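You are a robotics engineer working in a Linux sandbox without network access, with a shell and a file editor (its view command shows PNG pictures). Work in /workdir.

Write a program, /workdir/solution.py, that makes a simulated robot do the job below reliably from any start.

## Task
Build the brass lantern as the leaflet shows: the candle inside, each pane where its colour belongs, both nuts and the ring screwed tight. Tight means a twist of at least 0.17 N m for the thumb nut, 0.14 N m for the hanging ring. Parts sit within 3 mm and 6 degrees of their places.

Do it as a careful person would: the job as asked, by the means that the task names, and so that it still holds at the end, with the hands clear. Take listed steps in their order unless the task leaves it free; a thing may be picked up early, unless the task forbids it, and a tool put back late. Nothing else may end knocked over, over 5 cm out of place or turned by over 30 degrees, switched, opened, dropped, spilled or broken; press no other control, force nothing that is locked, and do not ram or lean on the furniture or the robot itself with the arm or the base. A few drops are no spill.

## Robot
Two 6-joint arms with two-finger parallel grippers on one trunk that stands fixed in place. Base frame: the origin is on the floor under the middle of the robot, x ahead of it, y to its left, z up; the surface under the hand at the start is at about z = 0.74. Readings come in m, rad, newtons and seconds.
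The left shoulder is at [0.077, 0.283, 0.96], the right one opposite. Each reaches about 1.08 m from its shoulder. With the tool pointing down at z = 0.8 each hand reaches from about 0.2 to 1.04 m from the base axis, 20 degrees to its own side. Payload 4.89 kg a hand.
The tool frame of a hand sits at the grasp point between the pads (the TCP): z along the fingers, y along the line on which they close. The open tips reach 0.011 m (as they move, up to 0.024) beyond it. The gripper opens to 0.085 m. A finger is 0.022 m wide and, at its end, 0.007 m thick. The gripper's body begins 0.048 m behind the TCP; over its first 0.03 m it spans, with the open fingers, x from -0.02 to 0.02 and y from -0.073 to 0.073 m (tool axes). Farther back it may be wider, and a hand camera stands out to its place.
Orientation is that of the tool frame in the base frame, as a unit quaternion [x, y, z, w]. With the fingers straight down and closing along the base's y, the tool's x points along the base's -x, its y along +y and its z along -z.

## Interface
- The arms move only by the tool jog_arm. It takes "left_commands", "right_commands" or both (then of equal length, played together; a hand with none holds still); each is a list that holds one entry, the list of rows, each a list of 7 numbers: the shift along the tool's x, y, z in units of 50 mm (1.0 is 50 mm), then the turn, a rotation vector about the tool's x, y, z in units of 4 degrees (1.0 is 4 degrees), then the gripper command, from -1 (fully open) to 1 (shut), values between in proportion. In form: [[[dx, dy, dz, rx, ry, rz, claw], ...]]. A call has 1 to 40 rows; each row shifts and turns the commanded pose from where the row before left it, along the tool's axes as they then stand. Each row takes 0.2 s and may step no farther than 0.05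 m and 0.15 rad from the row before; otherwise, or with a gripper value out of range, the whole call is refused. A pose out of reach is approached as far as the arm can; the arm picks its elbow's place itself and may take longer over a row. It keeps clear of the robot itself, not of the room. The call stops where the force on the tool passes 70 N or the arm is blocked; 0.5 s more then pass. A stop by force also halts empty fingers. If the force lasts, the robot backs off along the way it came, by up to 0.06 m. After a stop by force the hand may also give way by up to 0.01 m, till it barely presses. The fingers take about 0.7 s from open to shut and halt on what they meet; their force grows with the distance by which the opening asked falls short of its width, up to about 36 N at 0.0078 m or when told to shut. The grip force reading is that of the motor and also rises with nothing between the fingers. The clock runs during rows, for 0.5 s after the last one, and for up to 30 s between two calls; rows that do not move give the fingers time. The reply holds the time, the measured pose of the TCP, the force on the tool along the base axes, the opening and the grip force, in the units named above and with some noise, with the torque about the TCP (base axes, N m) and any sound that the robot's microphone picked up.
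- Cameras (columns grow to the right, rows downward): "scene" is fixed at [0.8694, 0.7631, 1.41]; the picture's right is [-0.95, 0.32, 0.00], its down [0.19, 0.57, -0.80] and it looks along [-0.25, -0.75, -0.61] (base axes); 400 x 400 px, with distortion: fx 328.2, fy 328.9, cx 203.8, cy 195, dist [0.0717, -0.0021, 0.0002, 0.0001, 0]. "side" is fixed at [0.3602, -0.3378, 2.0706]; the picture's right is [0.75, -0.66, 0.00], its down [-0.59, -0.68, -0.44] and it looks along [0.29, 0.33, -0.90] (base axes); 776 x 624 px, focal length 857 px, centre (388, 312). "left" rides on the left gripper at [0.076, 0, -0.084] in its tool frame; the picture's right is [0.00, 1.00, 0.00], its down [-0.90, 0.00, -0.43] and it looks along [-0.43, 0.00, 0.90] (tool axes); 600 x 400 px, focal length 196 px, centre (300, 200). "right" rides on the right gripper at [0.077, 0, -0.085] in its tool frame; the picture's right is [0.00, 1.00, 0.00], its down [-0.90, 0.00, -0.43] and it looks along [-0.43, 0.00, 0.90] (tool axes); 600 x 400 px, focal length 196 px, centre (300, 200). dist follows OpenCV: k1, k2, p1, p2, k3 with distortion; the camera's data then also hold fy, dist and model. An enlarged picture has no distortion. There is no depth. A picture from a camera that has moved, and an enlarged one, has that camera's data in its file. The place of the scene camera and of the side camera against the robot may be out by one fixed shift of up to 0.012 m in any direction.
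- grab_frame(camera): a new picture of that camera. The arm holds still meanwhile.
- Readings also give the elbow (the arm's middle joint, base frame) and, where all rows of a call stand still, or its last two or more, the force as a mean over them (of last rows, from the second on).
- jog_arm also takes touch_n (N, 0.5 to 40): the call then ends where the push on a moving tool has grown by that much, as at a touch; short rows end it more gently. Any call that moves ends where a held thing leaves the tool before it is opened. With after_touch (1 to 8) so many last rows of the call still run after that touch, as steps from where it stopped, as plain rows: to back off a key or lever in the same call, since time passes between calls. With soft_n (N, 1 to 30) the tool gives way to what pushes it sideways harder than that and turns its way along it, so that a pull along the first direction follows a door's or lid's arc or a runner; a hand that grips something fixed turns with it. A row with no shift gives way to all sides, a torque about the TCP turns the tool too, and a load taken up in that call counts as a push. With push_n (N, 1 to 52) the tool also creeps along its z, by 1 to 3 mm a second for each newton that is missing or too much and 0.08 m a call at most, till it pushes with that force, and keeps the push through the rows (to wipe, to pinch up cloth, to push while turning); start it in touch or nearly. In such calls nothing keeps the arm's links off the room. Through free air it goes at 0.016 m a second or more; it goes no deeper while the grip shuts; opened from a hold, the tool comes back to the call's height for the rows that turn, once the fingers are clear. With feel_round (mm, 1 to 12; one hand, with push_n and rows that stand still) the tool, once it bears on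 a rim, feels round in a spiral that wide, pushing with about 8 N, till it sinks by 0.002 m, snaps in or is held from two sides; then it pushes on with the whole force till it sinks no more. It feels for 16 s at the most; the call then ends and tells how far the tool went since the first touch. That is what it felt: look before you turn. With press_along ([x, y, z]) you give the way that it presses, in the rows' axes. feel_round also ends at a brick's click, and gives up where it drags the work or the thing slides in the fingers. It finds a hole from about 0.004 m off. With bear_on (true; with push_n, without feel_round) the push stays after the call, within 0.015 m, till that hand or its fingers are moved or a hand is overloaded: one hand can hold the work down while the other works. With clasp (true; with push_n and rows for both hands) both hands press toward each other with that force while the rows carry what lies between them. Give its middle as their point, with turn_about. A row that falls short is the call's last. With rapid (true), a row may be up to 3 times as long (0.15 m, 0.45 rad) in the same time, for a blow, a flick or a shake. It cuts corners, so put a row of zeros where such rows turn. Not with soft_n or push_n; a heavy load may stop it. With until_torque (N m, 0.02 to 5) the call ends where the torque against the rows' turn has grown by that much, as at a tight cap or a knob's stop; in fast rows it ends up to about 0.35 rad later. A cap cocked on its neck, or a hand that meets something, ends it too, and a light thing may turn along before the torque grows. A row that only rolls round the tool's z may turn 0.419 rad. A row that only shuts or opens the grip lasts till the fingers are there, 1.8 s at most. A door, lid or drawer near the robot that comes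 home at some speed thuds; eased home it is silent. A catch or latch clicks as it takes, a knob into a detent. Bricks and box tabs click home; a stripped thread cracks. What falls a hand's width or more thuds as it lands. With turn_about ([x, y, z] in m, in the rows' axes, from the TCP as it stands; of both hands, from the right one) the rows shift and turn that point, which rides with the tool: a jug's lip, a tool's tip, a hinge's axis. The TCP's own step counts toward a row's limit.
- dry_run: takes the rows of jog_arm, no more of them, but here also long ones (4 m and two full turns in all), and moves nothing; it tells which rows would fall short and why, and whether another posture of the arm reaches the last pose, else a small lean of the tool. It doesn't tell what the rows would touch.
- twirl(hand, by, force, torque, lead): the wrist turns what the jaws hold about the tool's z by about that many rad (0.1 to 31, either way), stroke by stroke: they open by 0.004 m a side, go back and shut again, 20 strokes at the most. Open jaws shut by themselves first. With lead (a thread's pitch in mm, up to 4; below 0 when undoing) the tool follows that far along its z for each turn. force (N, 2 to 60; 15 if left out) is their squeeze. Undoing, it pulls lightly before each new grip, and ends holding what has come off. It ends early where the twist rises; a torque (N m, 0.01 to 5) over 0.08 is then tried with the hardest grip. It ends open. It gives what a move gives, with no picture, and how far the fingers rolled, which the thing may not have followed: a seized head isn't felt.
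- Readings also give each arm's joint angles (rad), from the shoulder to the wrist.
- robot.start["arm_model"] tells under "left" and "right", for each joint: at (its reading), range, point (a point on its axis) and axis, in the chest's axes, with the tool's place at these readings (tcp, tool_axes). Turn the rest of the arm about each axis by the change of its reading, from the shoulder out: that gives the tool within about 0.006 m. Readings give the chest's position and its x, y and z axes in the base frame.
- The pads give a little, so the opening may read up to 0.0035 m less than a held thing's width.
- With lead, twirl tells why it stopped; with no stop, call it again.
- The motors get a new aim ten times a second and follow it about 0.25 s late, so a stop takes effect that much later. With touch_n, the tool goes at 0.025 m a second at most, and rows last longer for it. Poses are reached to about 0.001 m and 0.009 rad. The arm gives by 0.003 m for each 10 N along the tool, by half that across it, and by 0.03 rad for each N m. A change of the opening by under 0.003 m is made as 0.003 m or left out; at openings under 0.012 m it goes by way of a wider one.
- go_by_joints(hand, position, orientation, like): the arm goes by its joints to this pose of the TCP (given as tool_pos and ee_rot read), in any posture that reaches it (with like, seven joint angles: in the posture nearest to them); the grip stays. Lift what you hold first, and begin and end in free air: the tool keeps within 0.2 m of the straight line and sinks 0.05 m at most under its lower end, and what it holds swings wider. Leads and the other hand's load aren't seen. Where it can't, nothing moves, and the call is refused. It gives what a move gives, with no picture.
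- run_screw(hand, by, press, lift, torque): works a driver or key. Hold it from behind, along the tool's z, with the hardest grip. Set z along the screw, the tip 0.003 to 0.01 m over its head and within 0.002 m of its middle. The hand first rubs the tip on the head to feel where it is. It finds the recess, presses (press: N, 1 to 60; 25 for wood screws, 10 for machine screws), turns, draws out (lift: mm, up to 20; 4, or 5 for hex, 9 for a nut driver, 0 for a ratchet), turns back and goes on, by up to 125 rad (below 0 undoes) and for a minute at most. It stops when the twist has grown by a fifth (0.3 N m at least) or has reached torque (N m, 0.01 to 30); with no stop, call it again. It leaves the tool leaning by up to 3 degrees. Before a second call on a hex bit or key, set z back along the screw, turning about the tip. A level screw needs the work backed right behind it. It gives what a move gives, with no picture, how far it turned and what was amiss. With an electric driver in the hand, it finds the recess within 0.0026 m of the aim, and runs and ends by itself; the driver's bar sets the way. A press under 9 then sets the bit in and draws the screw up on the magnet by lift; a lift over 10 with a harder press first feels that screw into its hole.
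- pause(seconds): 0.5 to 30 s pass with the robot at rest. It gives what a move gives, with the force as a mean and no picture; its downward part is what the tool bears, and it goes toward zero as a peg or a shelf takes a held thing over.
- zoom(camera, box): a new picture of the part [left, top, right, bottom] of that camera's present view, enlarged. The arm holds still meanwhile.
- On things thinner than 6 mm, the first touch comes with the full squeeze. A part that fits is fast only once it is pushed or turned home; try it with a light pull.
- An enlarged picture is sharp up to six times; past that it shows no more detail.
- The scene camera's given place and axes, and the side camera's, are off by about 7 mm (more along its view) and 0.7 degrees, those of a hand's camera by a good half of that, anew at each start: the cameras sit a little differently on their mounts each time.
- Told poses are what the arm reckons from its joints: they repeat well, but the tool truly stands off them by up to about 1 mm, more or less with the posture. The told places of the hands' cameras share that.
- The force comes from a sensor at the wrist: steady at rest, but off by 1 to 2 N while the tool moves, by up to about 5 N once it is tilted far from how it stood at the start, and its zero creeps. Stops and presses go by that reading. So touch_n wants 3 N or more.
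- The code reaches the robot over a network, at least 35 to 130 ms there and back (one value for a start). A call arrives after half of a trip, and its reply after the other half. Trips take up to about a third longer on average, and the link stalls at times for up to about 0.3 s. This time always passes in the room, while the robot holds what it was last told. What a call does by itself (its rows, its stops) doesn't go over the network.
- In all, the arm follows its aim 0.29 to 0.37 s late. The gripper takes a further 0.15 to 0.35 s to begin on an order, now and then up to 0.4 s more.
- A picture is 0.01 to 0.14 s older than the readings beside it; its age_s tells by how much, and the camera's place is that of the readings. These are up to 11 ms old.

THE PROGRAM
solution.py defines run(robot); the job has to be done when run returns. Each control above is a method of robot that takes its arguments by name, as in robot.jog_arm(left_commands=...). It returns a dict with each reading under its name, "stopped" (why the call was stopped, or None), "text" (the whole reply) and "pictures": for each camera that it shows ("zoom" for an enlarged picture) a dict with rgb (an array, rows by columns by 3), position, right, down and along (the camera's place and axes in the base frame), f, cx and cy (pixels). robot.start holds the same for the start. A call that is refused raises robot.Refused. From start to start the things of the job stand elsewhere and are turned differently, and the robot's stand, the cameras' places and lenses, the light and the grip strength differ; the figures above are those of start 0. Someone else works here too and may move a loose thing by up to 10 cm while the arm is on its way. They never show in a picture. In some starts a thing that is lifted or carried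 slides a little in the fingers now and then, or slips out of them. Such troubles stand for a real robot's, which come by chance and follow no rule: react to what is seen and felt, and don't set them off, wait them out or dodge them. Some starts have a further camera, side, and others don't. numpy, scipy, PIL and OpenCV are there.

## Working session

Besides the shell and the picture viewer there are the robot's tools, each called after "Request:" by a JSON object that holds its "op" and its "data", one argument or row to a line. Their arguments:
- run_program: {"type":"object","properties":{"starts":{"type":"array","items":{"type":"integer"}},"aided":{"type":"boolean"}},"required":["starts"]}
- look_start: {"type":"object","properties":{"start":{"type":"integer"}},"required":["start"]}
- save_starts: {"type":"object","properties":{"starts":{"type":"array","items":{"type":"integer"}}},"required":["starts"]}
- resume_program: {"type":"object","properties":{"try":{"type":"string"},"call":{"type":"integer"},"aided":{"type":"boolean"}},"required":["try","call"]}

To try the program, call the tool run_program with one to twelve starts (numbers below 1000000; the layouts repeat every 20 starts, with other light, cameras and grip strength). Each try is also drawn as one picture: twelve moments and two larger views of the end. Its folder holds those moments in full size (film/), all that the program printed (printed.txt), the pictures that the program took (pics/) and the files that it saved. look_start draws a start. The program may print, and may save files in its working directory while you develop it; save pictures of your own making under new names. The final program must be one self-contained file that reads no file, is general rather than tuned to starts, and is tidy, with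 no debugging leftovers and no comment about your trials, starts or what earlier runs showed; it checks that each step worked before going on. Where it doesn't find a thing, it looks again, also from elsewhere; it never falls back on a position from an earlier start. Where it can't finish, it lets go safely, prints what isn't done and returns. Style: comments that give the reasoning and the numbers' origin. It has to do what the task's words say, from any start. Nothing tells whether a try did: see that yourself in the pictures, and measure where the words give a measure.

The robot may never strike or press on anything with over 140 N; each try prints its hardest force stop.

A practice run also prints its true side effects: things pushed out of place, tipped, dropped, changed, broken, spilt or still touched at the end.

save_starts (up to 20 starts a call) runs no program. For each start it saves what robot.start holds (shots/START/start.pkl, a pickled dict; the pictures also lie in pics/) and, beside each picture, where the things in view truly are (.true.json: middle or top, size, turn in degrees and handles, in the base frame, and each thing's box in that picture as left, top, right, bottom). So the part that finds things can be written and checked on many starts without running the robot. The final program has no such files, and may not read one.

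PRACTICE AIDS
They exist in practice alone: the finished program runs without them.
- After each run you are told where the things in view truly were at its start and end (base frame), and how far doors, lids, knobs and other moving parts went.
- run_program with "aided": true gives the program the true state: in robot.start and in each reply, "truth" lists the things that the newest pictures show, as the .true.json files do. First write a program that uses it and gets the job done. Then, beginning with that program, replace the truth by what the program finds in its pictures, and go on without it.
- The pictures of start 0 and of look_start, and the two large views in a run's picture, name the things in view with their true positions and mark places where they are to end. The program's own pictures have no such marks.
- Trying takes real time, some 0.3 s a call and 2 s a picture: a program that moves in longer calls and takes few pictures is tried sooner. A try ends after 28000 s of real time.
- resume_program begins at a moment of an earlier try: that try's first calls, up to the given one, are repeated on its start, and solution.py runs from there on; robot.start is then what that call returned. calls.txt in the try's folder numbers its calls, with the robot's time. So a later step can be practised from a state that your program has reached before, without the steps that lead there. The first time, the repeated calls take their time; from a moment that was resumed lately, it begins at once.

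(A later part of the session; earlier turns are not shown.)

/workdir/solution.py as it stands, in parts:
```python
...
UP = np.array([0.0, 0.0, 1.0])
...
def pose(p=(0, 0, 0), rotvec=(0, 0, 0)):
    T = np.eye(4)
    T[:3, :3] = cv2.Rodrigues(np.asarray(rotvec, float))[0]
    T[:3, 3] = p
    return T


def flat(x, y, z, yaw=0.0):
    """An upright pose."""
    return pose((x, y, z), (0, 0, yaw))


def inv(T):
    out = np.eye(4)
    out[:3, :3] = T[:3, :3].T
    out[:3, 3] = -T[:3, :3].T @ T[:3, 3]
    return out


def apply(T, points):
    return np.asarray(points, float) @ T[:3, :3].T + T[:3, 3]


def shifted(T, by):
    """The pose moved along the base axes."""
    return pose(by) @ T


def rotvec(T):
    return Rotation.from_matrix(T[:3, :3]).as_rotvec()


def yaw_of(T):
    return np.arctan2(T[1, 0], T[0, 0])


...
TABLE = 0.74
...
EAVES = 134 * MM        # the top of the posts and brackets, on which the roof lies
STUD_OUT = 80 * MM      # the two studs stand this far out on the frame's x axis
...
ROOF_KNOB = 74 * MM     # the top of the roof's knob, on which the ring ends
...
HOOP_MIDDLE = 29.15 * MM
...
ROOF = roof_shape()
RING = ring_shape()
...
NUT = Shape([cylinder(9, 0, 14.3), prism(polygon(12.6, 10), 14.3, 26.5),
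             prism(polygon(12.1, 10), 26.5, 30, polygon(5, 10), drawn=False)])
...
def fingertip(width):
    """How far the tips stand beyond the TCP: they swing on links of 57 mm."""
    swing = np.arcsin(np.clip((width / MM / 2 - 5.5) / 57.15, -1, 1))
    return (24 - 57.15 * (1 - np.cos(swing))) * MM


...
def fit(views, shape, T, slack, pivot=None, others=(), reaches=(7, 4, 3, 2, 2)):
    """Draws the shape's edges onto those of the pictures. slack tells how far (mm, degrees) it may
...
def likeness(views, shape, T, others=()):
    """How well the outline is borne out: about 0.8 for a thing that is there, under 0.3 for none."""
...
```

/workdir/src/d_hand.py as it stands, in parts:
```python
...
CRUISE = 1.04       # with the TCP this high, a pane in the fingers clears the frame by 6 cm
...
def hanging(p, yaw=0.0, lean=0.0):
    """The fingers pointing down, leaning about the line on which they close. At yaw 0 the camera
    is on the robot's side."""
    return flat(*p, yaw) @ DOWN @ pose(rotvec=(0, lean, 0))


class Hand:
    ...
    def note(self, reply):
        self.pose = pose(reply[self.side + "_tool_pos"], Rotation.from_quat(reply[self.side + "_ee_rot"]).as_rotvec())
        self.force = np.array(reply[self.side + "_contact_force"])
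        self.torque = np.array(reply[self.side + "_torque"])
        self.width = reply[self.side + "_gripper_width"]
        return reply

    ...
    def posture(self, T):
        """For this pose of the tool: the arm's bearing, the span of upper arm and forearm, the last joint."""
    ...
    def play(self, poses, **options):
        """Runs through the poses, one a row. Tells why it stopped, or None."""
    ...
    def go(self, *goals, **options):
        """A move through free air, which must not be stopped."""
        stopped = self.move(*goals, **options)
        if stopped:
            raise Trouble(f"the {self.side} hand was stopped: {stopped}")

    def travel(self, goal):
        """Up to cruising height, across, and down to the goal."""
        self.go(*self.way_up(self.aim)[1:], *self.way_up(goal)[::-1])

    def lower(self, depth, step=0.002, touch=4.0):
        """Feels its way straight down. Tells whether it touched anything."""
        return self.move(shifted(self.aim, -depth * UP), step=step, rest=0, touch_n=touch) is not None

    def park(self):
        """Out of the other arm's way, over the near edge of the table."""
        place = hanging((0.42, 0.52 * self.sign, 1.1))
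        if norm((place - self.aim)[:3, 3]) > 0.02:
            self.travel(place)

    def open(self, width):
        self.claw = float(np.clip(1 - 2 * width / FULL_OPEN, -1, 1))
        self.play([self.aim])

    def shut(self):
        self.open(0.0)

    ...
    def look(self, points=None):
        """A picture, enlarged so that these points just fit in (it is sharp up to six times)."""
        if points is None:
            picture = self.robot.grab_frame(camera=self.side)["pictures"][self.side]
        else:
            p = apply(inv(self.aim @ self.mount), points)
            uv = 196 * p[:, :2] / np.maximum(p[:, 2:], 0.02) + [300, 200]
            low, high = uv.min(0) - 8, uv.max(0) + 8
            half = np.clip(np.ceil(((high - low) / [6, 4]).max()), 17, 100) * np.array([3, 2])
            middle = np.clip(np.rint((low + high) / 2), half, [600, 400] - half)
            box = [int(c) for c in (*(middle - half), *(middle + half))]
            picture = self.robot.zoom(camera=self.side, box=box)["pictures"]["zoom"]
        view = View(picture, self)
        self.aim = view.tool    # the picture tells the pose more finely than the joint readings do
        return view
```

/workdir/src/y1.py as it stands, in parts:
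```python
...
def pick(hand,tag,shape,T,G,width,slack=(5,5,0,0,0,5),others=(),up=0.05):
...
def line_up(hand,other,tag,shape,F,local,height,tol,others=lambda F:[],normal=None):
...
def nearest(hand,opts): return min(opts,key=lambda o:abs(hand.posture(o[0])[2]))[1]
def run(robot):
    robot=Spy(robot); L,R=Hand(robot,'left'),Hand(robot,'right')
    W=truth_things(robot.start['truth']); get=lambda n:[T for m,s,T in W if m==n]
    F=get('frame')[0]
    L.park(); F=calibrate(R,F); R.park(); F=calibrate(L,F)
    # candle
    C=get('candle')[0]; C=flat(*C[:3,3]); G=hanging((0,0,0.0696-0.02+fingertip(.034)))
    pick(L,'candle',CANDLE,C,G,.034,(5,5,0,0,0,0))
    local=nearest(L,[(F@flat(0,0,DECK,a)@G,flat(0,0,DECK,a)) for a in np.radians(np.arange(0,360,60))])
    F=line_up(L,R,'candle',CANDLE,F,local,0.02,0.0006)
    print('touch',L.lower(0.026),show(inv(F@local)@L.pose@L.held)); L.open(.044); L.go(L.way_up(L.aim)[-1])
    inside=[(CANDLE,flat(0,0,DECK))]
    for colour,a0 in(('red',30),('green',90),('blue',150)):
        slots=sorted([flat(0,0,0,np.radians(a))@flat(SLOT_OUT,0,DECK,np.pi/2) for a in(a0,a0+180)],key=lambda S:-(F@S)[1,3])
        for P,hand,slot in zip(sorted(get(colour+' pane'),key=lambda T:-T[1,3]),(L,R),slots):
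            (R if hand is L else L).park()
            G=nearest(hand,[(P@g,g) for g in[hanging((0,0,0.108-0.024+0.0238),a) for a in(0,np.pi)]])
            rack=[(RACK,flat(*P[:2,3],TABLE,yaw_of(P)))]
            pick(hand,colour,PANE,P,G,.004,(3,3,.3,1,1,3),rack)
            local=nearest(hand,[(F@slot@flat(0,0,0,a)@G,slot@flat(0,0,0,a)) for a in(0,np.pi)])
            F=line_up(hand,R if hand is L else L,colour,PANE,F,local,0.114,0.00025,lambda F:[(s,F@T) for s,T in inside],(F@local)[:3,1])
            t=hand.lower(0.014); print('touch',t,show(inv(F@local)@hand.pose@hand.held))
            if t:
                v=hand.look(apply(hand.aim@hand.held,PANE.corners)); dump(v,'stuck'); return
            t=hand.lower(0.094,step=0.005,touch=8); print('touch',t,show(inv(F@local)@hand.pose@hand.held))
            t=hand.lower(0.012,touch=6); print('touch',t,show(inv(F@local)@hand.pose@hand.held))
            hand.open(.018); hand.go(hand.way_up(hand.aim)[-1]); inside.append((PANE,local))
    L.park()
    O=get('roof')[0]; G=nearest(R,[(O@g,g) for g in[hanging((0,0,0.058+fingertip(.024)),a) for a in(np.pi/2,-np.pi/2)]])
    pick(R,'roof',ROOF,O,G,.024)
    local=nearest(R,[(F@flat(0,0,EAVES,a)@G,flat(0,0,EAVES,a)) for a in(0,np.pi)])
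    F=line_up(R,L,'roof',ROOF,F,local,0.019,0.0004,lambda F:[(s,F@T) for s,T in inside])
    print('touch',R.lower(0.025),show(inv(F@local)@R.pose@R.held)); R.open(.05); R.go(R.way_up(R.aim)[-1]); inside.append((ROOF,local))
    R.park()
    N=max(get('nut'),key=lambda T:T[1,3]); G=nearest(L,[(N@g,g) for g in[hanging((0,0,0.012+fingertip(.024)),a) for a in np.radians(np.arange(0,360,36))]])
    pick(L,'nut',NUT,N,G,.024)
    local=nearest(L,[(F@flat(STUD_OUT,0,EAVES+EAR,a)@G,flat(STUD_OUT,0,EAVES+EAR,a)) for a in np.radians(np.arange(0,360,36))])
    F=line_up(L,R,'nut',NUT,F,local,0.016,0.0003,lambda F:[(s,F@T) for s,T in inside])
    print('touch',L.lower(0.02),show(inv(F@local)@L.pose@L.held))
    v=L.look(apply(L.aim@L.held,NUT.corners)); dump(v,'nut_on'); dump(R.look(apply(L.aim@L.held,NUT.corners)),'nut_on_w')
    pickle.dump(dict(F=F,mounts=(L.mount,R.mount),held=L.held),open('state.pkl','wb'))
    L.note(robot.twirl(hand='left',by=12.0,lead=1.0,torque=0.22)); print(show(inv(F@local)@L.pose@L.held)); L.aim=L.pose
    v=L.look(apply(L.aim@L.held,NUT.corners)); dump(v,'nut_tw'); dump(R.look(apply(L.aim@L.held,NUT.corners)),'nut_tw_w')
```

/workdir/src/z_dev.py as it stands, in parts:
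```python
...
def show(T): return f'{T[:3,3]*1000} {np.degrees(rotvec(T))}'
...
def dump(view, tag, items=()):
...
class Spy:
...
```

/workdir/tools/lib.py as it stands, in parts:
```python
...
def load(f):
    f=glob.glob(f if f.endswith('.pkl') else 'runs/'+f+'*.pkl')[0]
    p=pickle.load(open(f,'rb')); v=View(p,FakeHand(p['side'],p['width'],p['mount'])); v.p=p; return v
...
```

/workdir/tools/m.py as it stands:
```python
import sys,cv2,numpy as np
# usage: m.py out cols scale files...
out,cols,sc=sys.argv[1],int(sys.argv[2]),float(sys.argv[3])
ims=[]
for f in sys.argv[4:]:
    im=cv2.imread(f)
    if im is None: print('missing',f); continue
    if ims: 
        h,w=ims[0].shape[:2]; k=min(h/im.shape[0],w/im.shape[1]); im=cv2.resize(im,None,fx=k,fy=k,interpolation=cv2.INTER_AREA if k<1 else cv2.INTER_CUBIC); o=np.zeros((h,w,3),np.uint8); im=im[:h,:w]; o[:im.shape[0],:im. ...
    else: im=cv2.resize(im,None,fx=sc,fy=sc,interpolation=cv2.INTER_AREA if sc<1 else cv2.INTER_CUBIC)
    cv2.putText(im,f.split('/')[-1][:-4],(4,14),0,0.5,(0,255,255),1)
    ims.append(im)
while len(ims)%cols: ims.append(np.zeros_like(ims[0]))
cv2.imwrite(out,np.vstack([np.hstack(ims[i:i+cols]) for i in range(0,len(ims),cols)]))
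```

```bash
cd /workdir/runs/008_start12; ls *.jpg | tr '\n' ' '; python3 ../../tools/m.py ../../v/a.png 3 0.7 $(ls *red_watch.jpg | head -1) $(ls *green_watch.jpg | head -1) $(ls *roof_hover.jpg | tail -1) $(ls *roof_watch.jpg | tail -1) $(ls *nut_hover.jpg | tail -1) $(ls *nut_watch.jpg | tail -1) *nut_on_w.jpg *nut_tw.jpg *nut_tw_w.jpg
```

```text
001_cal.jpg 002_cal.jpg 003_cal.jpg 004_cal.jpg 005_cal.jpg 006_cal.jpg 007_candle.jpg 008_candle_open.jpg 009_candle_hover.jpg 010_candle_watch.jpg 011_candle_hover.jpg 012_candle_watch.jpg 013_red.jpg 014_red_open.jpg 015_red_hover.jpg 016_red_watch.jpg 017_red_hover.jpg 018_red_watch.jpg 019_red_hover.jpg 020_red_watch.jpg 021_red_hover.jpg 022_red_watch.jpg 023_red.jpg 024_red_open.jpg 025_red_hover.jpg 026_red_watch.jpg 027_red_hover.jpg 028_red_watch.jpg 029_red_hover.jpg 030_red_watch.jpg 031_red_hover.jpg 032_red_watch.jpg 033_green.jpg 034_green_open.jpg 035_green_hover.jpg 036_green_watch.jpg 037_green_hover.jpg 038_green_watch.jpg 039_green_hover.jpg 040_green_watch.jpg 041_green_hover.jpg 042_green_watch.jpg 043_green.jpg 044_green_open.jpg 045_green_hover.jpg 046_green_watch.jpg 047_green_hover.jpg 048_green_watch.jpg 049_green_hover.jpg 050_green_watch.jpg 051_green_hover.jpg 052_green_watch.jpg 053_blue.jpg 054_blue_open.jpg 055_blue_hover.jpg 056_blue_watch.jpg 057_blue_hover.jpg 058_blue_watch.jpg 059_blue_hover.jpg 060_blue_watch.jpg 061_blue_hover.jpg 062_blue_watch.jpg 063_blue.jpg 064_blue_open.jpg 065_blue_hover.jpg 066_blue_watch.jpg 067_blue_hover.jpg 068_blue_watch.jpg 069_blue_hover.jpg 070_blue_watch.jpg 071_blue_hover.jpg 072_blue_watch.jpg 073_roof.jpg 074_roof_open.jpg 075_roof_hover.jpg 076_roof_watch.jpg 077_roof_hover.jpg 078_roof_watch.jpg 079_roof_hover.jpg 080_roof_watch.jpg 081_roof_hover.jpg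 082_roof_watch.jpg 083_nut.jpg 084_nut_open.jpg 085_nut_hover.jpg 086_nut_watch.jpg 087_nut_hover.jpg 088_nut_watch.jpg 089_nut_hover.jpg 090_nut_watch.jpg 091_nut_hover.jpg 092_nut_watch.jpg 093_nut_on.jpg 094_nut_on_w.jpg 095_nut_tw.jpg 096_nut_tw_w.jpg 
```

View /workdir/v/a.png

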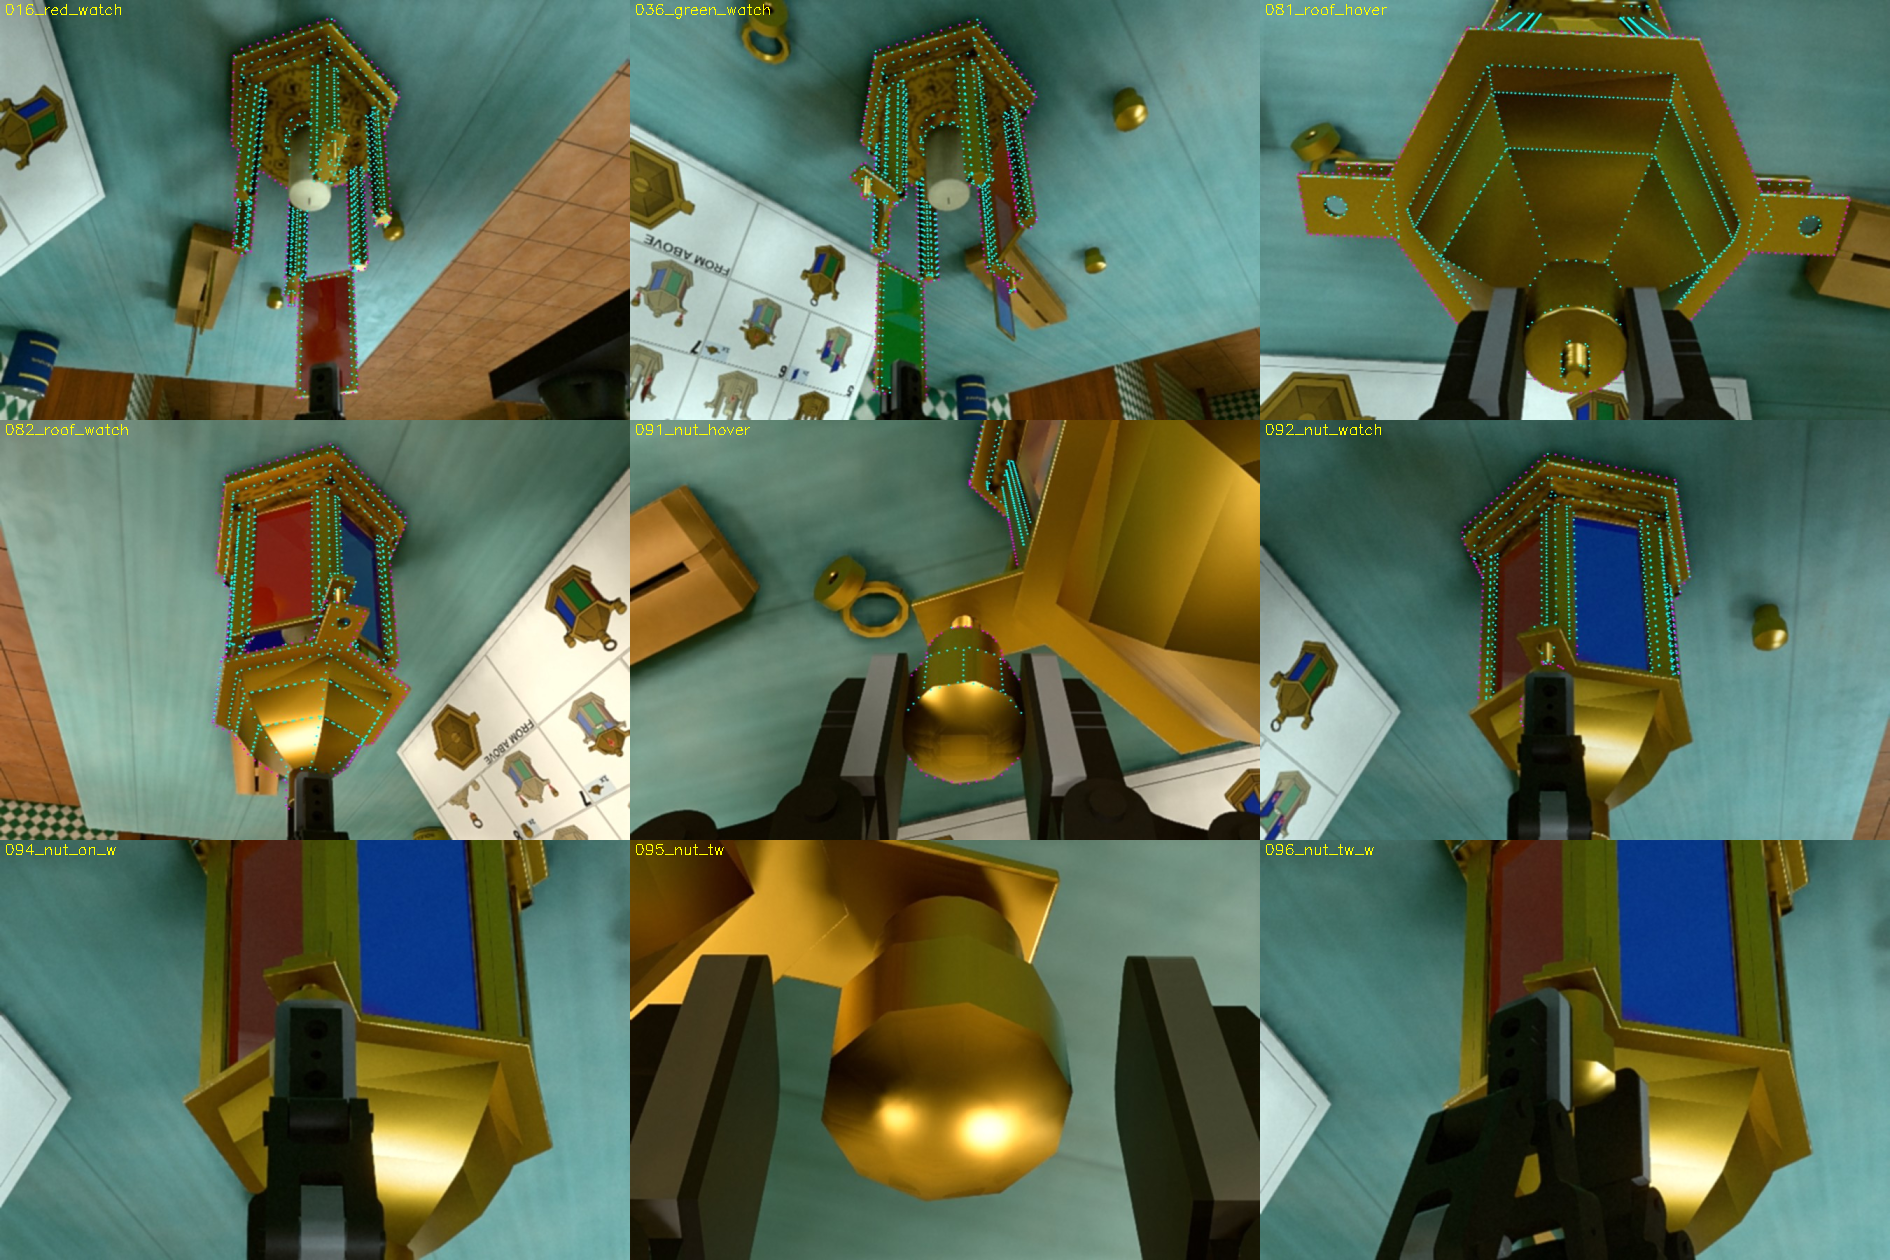

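```bash
cd /workdir/runs/008_start13; sed -n '/^locate 023/,/027_\|^ERROR/p' printed.txt | cut -c1-250; python3 - <<'E'
import pickle,glob
for f in sorted(glob.glob('02[3-7]*.pkl')):
    print(f,[(t['name'],t['centre'],t['yaw'],t['tilt']) for t in pickle.load(open(f,'rb'))['truth'] if t['centre'][1]<-0.1 and 'pane' in t['name']])
E
python3 ../../tools/m.py ../../v/a.png 2 0.7 023*.jpg 024*.jpg 025*.jpg 026*.jpg; grep -hE "SLIP|heard|left the tool" ../008_*/printed.txt | cut -c1-200; grep -h "^inhand" ../008_*/printed.txt | python3 -c "
import sys,re
for l in sys.stdin:
    v=[float(x) for x in re.findall(r'-?\d+\.\d*',l)]
    if max(map(abs,v[:3]))>1.5 or max(map(abs,v[3:6]))>1: print(l.strip())"
```

```text
locate 023_red moved [-0.81 -1.26 -0.  ] [-0.12  0.16 -0.23] q 0.92
    [66] jog_arm r 1  t=129.4 p=[ 706.8 -148.   885.6] F=[-0.2 -0.1  0.6] T=[ 0.03  0.01 -0.01] w=28.3 ff=0.1 q7=-1.408
    [67] jog_arm r 9 {'touch_n': 4} t=131.9 p=[ 707.1 -147.9  855.3] F=[-0.8  0.6  0.3] T=[-0.1 -0.1  0. ] w=28.3 ff=0.3 q7=-1.408
touch None
    [69] jog_arm r 1  t=133.6 p=[ 707.  -147.9  855.3] F=[-0.6  0.6  0.2] T=[-0.07 -0.07  0.  ] w=4.0 ff=28.8 q7=-1.408
    [70] jog_arm r 4  t=135.2 p=[ 707.3 -147.9  885.2] F=[-0.4 -0.2 -0.3] T=[ 0.04 -0.02  0.  ] w=0.0 ff=10.3 q7=-1.408
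    [71] jog_arm r 6  t=136.0 p=[ 707.2 -147.9  902.6] F=[-0.1  0.  -0.4] T=[-0.01  0.    0.  ] w=0.0 ff=24.5 q7=-1.408 STOP stopped in row 1 (right hand): the held thing left the tool; the commanded pose is now the measured one
SLIP
    [72] jog_arm r 1  t=137.5 p=[ 707.  -147.8  902.9] F=[ 0.   0.2 -0.1] T=[-0.03  0.02 -0.01] w=28.1 ff=0.2 q7=-1.408
    [73] jog_arm r 11  t=140.4 p=[ 706.7 -148.2  905.3] F=[-0.5  0.3 -0.3] T=[-0.02 -0.06 -0.01] w=28.1 ff=0.1 q7=-1.408
locate 025_red moved [-0.12 -2.27 -0.01] [-0.19 -0.01  5.02] q 0.66
    [75] jog_arm r 1  t=141.6 p=[ 705.5 -147.9  886.1] F=[-0.2 -0.4  0.7] T=[0.06 0.   0.01] w=28.1 ff=0.0 q7=-1.506
    [76] jog_arm r 9 {'touch_n': 4} t=144.1 p=[ 705.4 -147.8  856.2] F=[ 0.1 -0.7  0.3] T=[ 0.1   0.02 -0.01] w=28.1 ff=0.1 q7=-1.504
touch None
    [78] jog_arm r 1  t=145.9 p=[ 705.3 -147.9  856.2] F=[-0.6 -0.2  0.3] T=[-0.01  0.   -0.06] w=4.0 ff=28.5 q7=-1.503
    [79] jog_arm r 4  t=147.4 p=[ 704.5 -148.4  886.1] F=[-1.   0.2 -0.4] T=[-0.03 -0.12 -0.01] w=4.0 ff=28.5 q7=-1.504
    [80] jog_arm r 6  t=149.4 p=[ 704.8 -147.8 1039.7] F=[-1.   0.4 -0.7] T=[-0.05 -0.14 -0.01] w=4.0 ff=28.9 q7=-1.504
watch 65.0 [ 655.01  157.06 1076.91] [128.05  81.58 -46.61]
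    [81] jog_arm l 1  t=151.1 p=[ 418.2  518.6 1100.8] F=[ 0.1 -0.1  0.3] T=[-0.01  0.01 -0.01] w=85.2 ff=0.0 q7=-0.634
    [82] jog_arm l 22  t=156.3 p=[ 654.2  156.5 1077.2] F=[ 1.4  0.3 -1.1] T=[-0.12  0.21 -0.1 ] w=85.2 ff=0.1 q7=-2.129
    [83] jog_arm r 22  t=161.4 p=[576.1  -9.  985.5] F=[-0.2 -0.5  0.1] T=[0.09 0.   0.01] w=4.0 ff=29.1 q7=1.187
frame [-0.95  0.53 -0.  ] [ 0.   -0.   -0.64] q 0.89
watch [ 1.19 -0.18 -0.21] [0.01 0.02 0.24] q 0.85
inhand red delta [-0.3   0.03 -1.13] [0.1  0.3  0.05] q 0.77 0.85
ERROR [-0.53 -0.79 -0.04] [ 0.04 -0.18  0.71]
023_red.pkl [('red pane', [0.708, -0.149, 0.802], -87.0, 0), ('blue pane', [0.712, -0.224, 0.802], -87.0, 0), ('green pane', [0.716, -0.299, 0.802], -87.0, 0), ('pane rack', [0.712, -0.224, 0.753], -87.0, 0)]
024_red_open.pkl [('red pane', [0.708, -0.149, 0.802], -87.0, 0), ('blue pane', [0.712, -0.224, 0.802], -87.0, 0), ('green pane', [0.716, -0.299, 0.802], -87.0, 0), ('pane rack', [0.712, -0.224, 0.753], -87.0, 0)]
025_red.pkl [('red pane', [0.705, -0.149, 0.802], -87.0, 3), ('blue pane', [0.712, -0.224, 0.802], -87.0, 0), ('green pane', [0.716, -0.299, 0.802], -87.0, 0), ('pane rack', [0.712, -0.224, 0.753], -87.0, 0)]
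026_red_open.pkl [('red pane', [0.705, -0.149, 0.802], -87.0, 3), ('blue pane', [0.712, -0.224, 0.802], -87.0, 0), ('green pane', [0.716, -0.299, 0.802], -87.0, 0), ('pane rack', [0.712, -0.224, 0.753], -87.0, 0)]
027_red_hover.pkl [('blue pane', [0.713, -0.224, 0.802], -84.0, 0), ('green pane', [0.722, -0.298, 0.802], -83.0, 0), ('pane rack', [0.713, -0.224, 0.753], -83.0, 0)]
    [71] jog_arm r 6  t=136.0 p=[ 707.2 -147.9  902.6] F=[-0.1  0.  -0.4] T=[-0.01  0.    0.  ] w=0.0 ff=24.5 q7=-1.408 STOP stopped in row 1 (right hand): the held thing left the tool; the commanded 
SLIP
inhand red delta [ 0.18 -0.13  1.61] [-0.1   0.24  0.14] q 0.82 0.82
inhand red delta [ 0.37 -0.4   3.42] [0.67 0.14 0.75] q 0.68 0.89
inhand blue delta [-2.62  0.09  1.76] [ 0.05  0.1  -0.05] q 0.76 0.72
inhand blue delta [-0.69  0.31  2.32] [ 0.22  1.16 -0.15] q 0.79 0.82
inhand red delta [0.49 0.02 2.01] [-0.25 -0.11  0.01] q 0.76 0.9
inhand green delta [ 1.56 -0.19  0.57] [-0.13 -0.69 -0.26] q 0.82 0.69
inhand blue delta [ 1.57 -0.18 -0.58] [ 0.06 -0.11  0.05] q 0.73 0.73
inhand roof delta [0.34 0.11 3.45] [ 0.07 -0.8   2.45] q 0.88 0.76
inhand blue delta [-1.89  0.14 -0.9 ] [-0.03 -0.44 -0.11] q 0.71 0.89
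inhand roof delta [-0.23  0.17  2.84] [ 0.09  0.13 -2.29] q 0.89 0.82
inhand candle delta [ 0.76 -0.11 -1.89] [ 0.09 -0.53  0.05] q 0.93 0.85
inhand red delta [-0.04 -0.05 -1.96] [-0.02 -0.06 -0.  ] q 0.77 0.78
inhand green delta [-0.87 -0.26 -1.57] [-0.18  0.37  0.17] q 0.77 0.81
```

View /workdir/v/a.png

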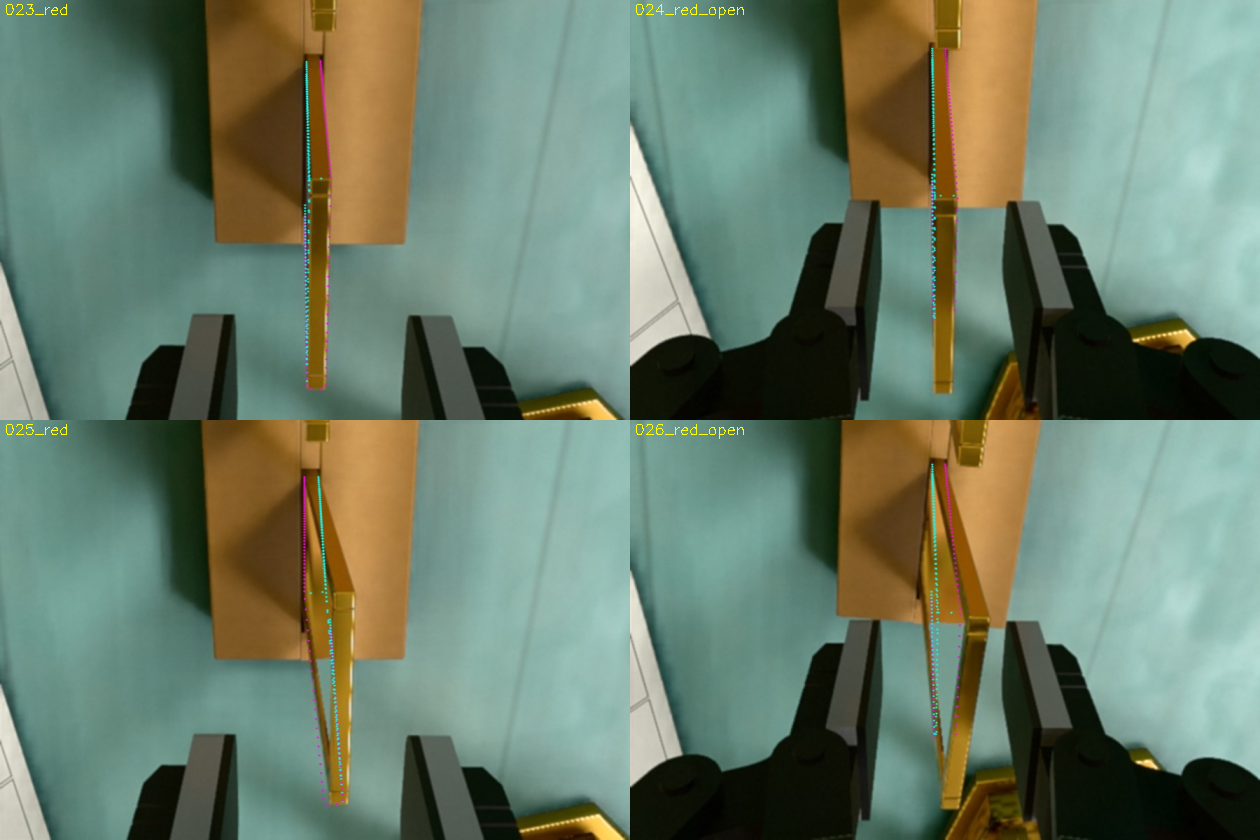

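```bash
cd /workdir; tail -5 runs/008_start12/calls.txt; python3 - <<'E'
import pickle
st=pickle.load(open('runs/008_start12/state.pkl','rb'))
s=open('src/y1.py').read(); s=s[:s.index('def run(robot)')]
s+=f"F0=np.array({st['F'].tolist()})\nMOUNTS=np.array({[m.tolist() for m in st['mounts']]})\n"
s+='''
def run(robot):
    robot=Spy(robot); L,R=Hand(robot,'left'),Hand(robot,'right'); L.mount,R.mount=MOUNTS; F=F0
    L.claw=1-2*L.width/.085
    for k in range(2):
        r=L.note(robot.twirl(hand='left',by=31.0,lead=1.0,torque=0.22)); L.aim=L.pose
        print(r['text'])
        dump(R.look(apply(F@flat(STUD_OUT,0,EAVES),NUT.corners)),'nut_tw_w'); print([t for t in robot.truth if 'nut' in t['name'] or 'frame' in t['name']])
        if r['stopped'] or 'twist' in r['text']: break
    L.shut()
    for k in range(8):
        L.play([L.aim@flat(0,0,0,0.015)]*4)
    L.open(0.04); L.park(); R.park()
    T=flat(.738,-.096,.748,np.radians(114))@pose(rotvec=[np.radians(105.6),0,0])@pose([0,0,-.024])
    cands=[]
    for a in(np.pi/2,-np.pi/2):
        c=apply(T,[0,0,.002]); cands.append(hanging((c[0],c[1],TABLE+0.003+fingertip(.026)),yaw_of(T)+a))
    G=inv(T)@min(cands,key=lambda c:abs(R.posture(c)[2]))
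    pick(R,'ring',RING,T,G,.026,(5,5,1,0,0,5))
    v=R.look(apply(R.aim@R.held,RING.corners)); M=fit([v],RING,v.tool@R.held,(2,.5,2,2,5,2),pivot=v.tool); dump(v,'ring_up',[(RING,M,())]); print(show(inv(v.tool)@M@inv(R.held))); R.held=inv(v.tool)@M
    # meeting: the ring's z points at the other hand, 37 degrees above level
    H=np.array([0.5,0,1.1]); opts=[]
    for a in(0,np.pi):
        Tr=pose(H,(-np.radians(53),0,0))@flat(0,0,-HOOP_MIDDLE,a); opts.append((Tr,Tr@inv(R.held)))
    Tr,A=min(opts,key=lambda o:o[1][2,2]); print('A',show(A),R.posture(A))
    GB=hanging((0,0,0.024+fingertip(.005)))
    B=min([Tr@flat(0,0,0,a)@GB for a in(0,np.pi)],key=lambda b:abs(L.posture(b)[2])); GB=inv(Tr)@B; print('B',show(B),L.posture(B))
    R.travel(shifted(A,[0,-.1,0])); R.go(A); L.open(0.03); L.travel(B@pose([0,0,-.15])); L.go(B@pose([0,0,-.05]))
    for k in range(2):
        v=R.look(apply(Tr,RING.corners)); w=L.look(apply(Tr,RING.corners)); Tr=v.tool@R.held; oth=[(v.gripper,v.tool)]
        M=fit([w],RING,Tr,(2,2,2,2,2,2),others=oth,reaches=(14,10,7,4,3,2,2)); dump(w,'meet',[(RING,M,oth)]); dump(v,'meetA',[(RING,Tr,())]); print('meet',show(inv(Tr)@M),likeness([w],RING,M,oth))
        if k==0: L.go(M@GB,step=0.01)
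    L.shut(); L.held=inv(w.tool)@M; L.held[1,3]=0; R.open(0.05); L.go(L.aim@pose([0,0,-.08]),step=.02); R.go(R.aim@pose([0,0,-.08])); R.park()
    spot=flat(.55,-.12,TABLE,0); spot=min([spot@flat(0,0,0,a) for a in(0,np.pi)],key=lambda s:abs(L.posture(s@inv(L.held))[2]))
    L.travel(shifted(spot@inv(L.held),0.008*UP))
    v=L.look(apply(L.aim@L.held,RING.corners)); M=fit([v],RING,v.tool@L.held,(2,.5,2,2,5,2),pivot=v.tool); dump(v,'ring_B',[(RING,M,())]); print(show(inv(spot)@M))
    print(L.lower(0.015)); L.open(0.03); L.go(shifted(L.aim,0.05*UP))
    G=inv(spot)@hanging(apply(spot,[0,0,0.013+fingertip(.005)]))
    pick(L,'ring2',RING,spot,G,.005)
    roof=F@flat(0,0,EAVES); local=nearest(L,[(roof@flat(0,0,ROOF_KNOB,a)@G,flat(0,0,EAVES+ROOF_KNOB,a)) for a in(0,np.pi)])
    L.go(shifted(L.aim,0.04*UP))
    global CRUISE; CRUISE=1.07
    F=line_up(L,R,'ring',RING,F,local,0.013,0.0005,lambda F:[(ROOF,F@flat(0,0,EAVES))])
    print('touch',L.lower(0.02),show(inv(F@local)@L.pose@L.held))
    dump(R.look(apply(F@local,RING.corners)),'ring_on')
    L.open(0.046); L.go(L.aim@flat(0,0,0,0)); dump(R.look(apply(F@local,RING.corners)),'ring_on2'); print([t for t in robot.truth if 'ring' in t['name']])
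    pickle.dump(dict(F=F,local=local,aim=L.aim),open('state.pkl','wb'))
'''
open('src/y2.py','w').write(s)
d=open('src/d_hand.py').read()
old="        self.aim = view.tool    # the picture tells the pose more finely than the joint readings do\n"
new="""        # The picture tells the tool's pose more finely than the joint readings. The arm ends each move
        # some 0.4 mm off its aim, now this way, now that, so half of the difference is taken as lasting.
        off = inv(self.aim) @ view.tool
        self.aim = self.aim @ pose(off[:3, 3] / 2, rotvec(off) / 2)
"""
assert old in d; open('src/d_hand.py','w').write(d.replace(old,new))
E
cat src/[a-d]_*.py src/z_dev.py src/y2.py > solution.py; python3 -c "import solution"
```

```text
258 480.1 s zoom
259 480.2 s zoom
260 523.1 s twirl
261 523.2 s zoom
262 523.3 s zoom
```

Request:
{"op": "resume_program", "data": {
  "try": "008_start12",
  "call": 260,
  "aided": true
}}

```text
start 12: the program ran to its end; ended at 763 s after 75 calls; force stops 0; side effects: none; picture: runs/009_start12/film.png
truly, at the start (base frame, m): lantern frame middle [0.691, 0.047, 0.814], turned -88.0 degrees; green pane middle [0.793, 0.399, 0.802], turned -99.0 degrees; red pane middle [0.782, 0.325, 0.802], turned -99.0 degrees; blue pane middle [0.77, 0.251, 0.802], turned -99.0 degrees; red pane middle [0.693, -0.187, 0.802], turned -79.0 degrees; blue pane middle [0.707, -0.261, 0.802], turned -79.0 degrees; green pane middle [0.721, -0.335, 0.802], turned -79.0 degrees; pillar candle middle [0.568, 0.022, 0.776], turned 98.0 degrees; lantern roof middle [0.565, -0.214, 0.781], turned 94.0 degrees; thumb nut middle [0.68, 0.331, 0.755], turned -100.0 degrees; thumb nut middle [0.572, 0.144, 0.755], turned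 101.0 degrees; hanging ring middle [0.738, -0.096, 0.748], turned 114.0 degrees; pane rack middle [0.707, -0.261, 0.753], turned -79.0 degrees; pane rack middle [0.782, 0.325, 0.753], turned -99.0 degrees
truly, at the end (base frame, m): lantern frame middle [0.691, 0.047, 0.814], turned -88.0 degrees; green pane middle [0.741, 0.049, 0.818], turned 92.0 degrees; red pane middle [0.665, 0.09, 0.818], turned -149.0 degrees; blue pane middle [0.715, 0.091, 0.818], turned 152.0 degrees; red pane middle [0.718, 0.006, 0.818], turned 32.0 degrees; blue pane middle [0.668, 0.004, 0.818], turned -28.0 degrees; green pane middle [0.641, 0.046, 0.818], turned 92.0 degrees; pillar candle middle [0.69, 0.048, 0.8], turned 70.0 degrees; lantern roof middle [0.692, 0.048, 0.915], turned 92.0 degrees; thumb nut middle [0.694, -0.033, 0.892], turned -145.0 degrees; thumb nut middle [0.572, 0.144, 0.755], turned 101.0 degrees; hanging ring middle [0.738, -0.096, 0.748], turned 114.0 degrees; leaflet middle [0.984, -0.019, 0.873], turned -89.0 degrees; pane rack middle [0.782, 0.325, 0.753], turned -99.0 degrees; pane rack middle [0.707, -0.261, 0.753], turned -79.0 degrees
7 q7=0.754
    [54] jog_arm l 4  t=734.0 p=[ 558.  -124.2  806.2] F=[0.4 0.2 0.3] T=[-0.05  0.05 -0.03] w=0.0 ff=30.2 q7=0.754
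    [55] jog_arm l 8  t=736.3 p=[ 559.4 -123.2 1038.9] F=[ 0.6  0.6 -0.2] T=[-0.1   0.1  -0.02] w=0.0 ff=30.1 q7=0.752
    [56] jog_arm l 4  t=737.9 p=[ 559.4 -122.9 1079.4] F=[0.1 0.3 0.5] T=[-0.05  0.02 -0.02] w=0.0 ff=30.1 q7=0.752
watch 105.00000000000001 [ 643.9  -127.78 1153.62] [-88.27 115.03  32.13]
    [57] jog_arm r 1  t=739.4 p=[ 420.2 -521.2 1099.9] F=[-0.8 -0.4 -0.3] T=[ 0.05 -0.12  0.01] w=85.3 ff=0.0 q7=-0.641
    [58] jog_arm r 17  t=743.5 p=[ 642.5 -139.  1158.2] F=[-12.5 -37.7   6.3] T=[1.1  0.1  2.35] w=85.5 ff=1.6 q7=-1.339
    [59] jog_arm l 16  t=747.5 p=[692.7  48.8 995.5] F=[0.4 0.  0.4] T=[-0.02  0.07  0.  ] w=0.0 ff=30.2 q7=-1.203
frame [0. 0. 0.] [0. 0. 0.] q 0.0
watch [ 0.05  0.08 -0.01] [0.01 0.   0.08] q 0.88
inhand ring delta [0.56 0.55 0.73] [-0.25  1.17 -0.04] q -0.1 -0.02
ERROR [ 2.65 -1.28 -1.99] [-0.18 -1.   -0.01]
    [62] jog_arm l 6  t=750.3 p=[691.7  47.  997. ] F=[0.8 0.4 0.9] T=[-0.08  0.1   0.01] w=0.0 ff=30.9 q7=-1.206
frame [0. 0. 0.] [0. 0. 0.] q 0.0
watch [ 0.06  0.12 -0.11] [0.01 0.   0.1 ] q 0.89
inhand ring delta [-0.52  0.92  2.64] [-0.   -0.1   0.34] q -0.25 0.0
ERROR [-0.39 -1.21 -3.31] [-0.04  0.3  -0.33]
    [65] jog_arm l 6  t=753.1 p=[ 691.2   47.8 1000. ] F=[ 0.6  0.6 -0.2] T=[-0.12  0.07  0.01] w=0.0 ff=31.2 q7=-1.201
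frame [0. 0. 0.] [0. 0. 0.] q 0.0
watch [ 0.03  0.1  -0.07] [0.01 0.   0.09] q 0.9
inhand ring delta [ 1.26  0.23 -0.61] [0.42 2.81 0.11] q -0.17 0.08
ERROR [ 3.31 -0.78  0.41] [ 0.54 -2.79 -0.12]
    [68] jog_arm l 5  t=755.8 p=[690.6  45.6 999.3] F=[ 0.4 -0.2  0.6] T=[0.02 0.07 0.02] w=0.0 ff=30.8 q7=-1.211
frame [0. 0. 0.] [0. 0. 0.] q 0.0
watch [ 0.04  0.12 -0.01] [ 0.01 -0.    0.08] q 0.89
inhand ring delta [-0.63  0.05 -1.5 ] [ 0.31 -1.21  0.05] q -0.18 -0.01
ERROR [-1.9  -0.37  1.34] [ 0.26  1.27 -0.21]
    [71] jog_arm l 11 {'touch_n': 4.0} t=759.6 p=[690.6  45.5 980.5] F=[0.6 0.4 3.3] T=[-0.03  0.08  0.01] w=0.0 ff=30.6 q7=-1.211
touch False [-2.18 -0.43 -4.75] [ 0.34  1.08 -0.17]
    [73] jog_arm l 1  t=761.4 p=[690.2  45.6 978.9] F=[ 0.2 -0.2  0.2] T=[0.   0.04 0.  ] w=46.1 ff=0.1 q7=-1.211
    [74] jog_arm l 3  t=762.8 p=[690.2  45.6 978.9] F=[ 0.6 -0.3  0.4] T=[0.01 0.11 0.  ] w=46.1 ff=0.0 q7=-1.211
[{'name': 'hanging ring', 'centre': [0.738, -0.096, 0.748], 'size': [0.039, 0.026, 0.048], 'yaw': 114.0, 'tilt': 106, 'foot_top_z': [0.729, 0.767]}]
```

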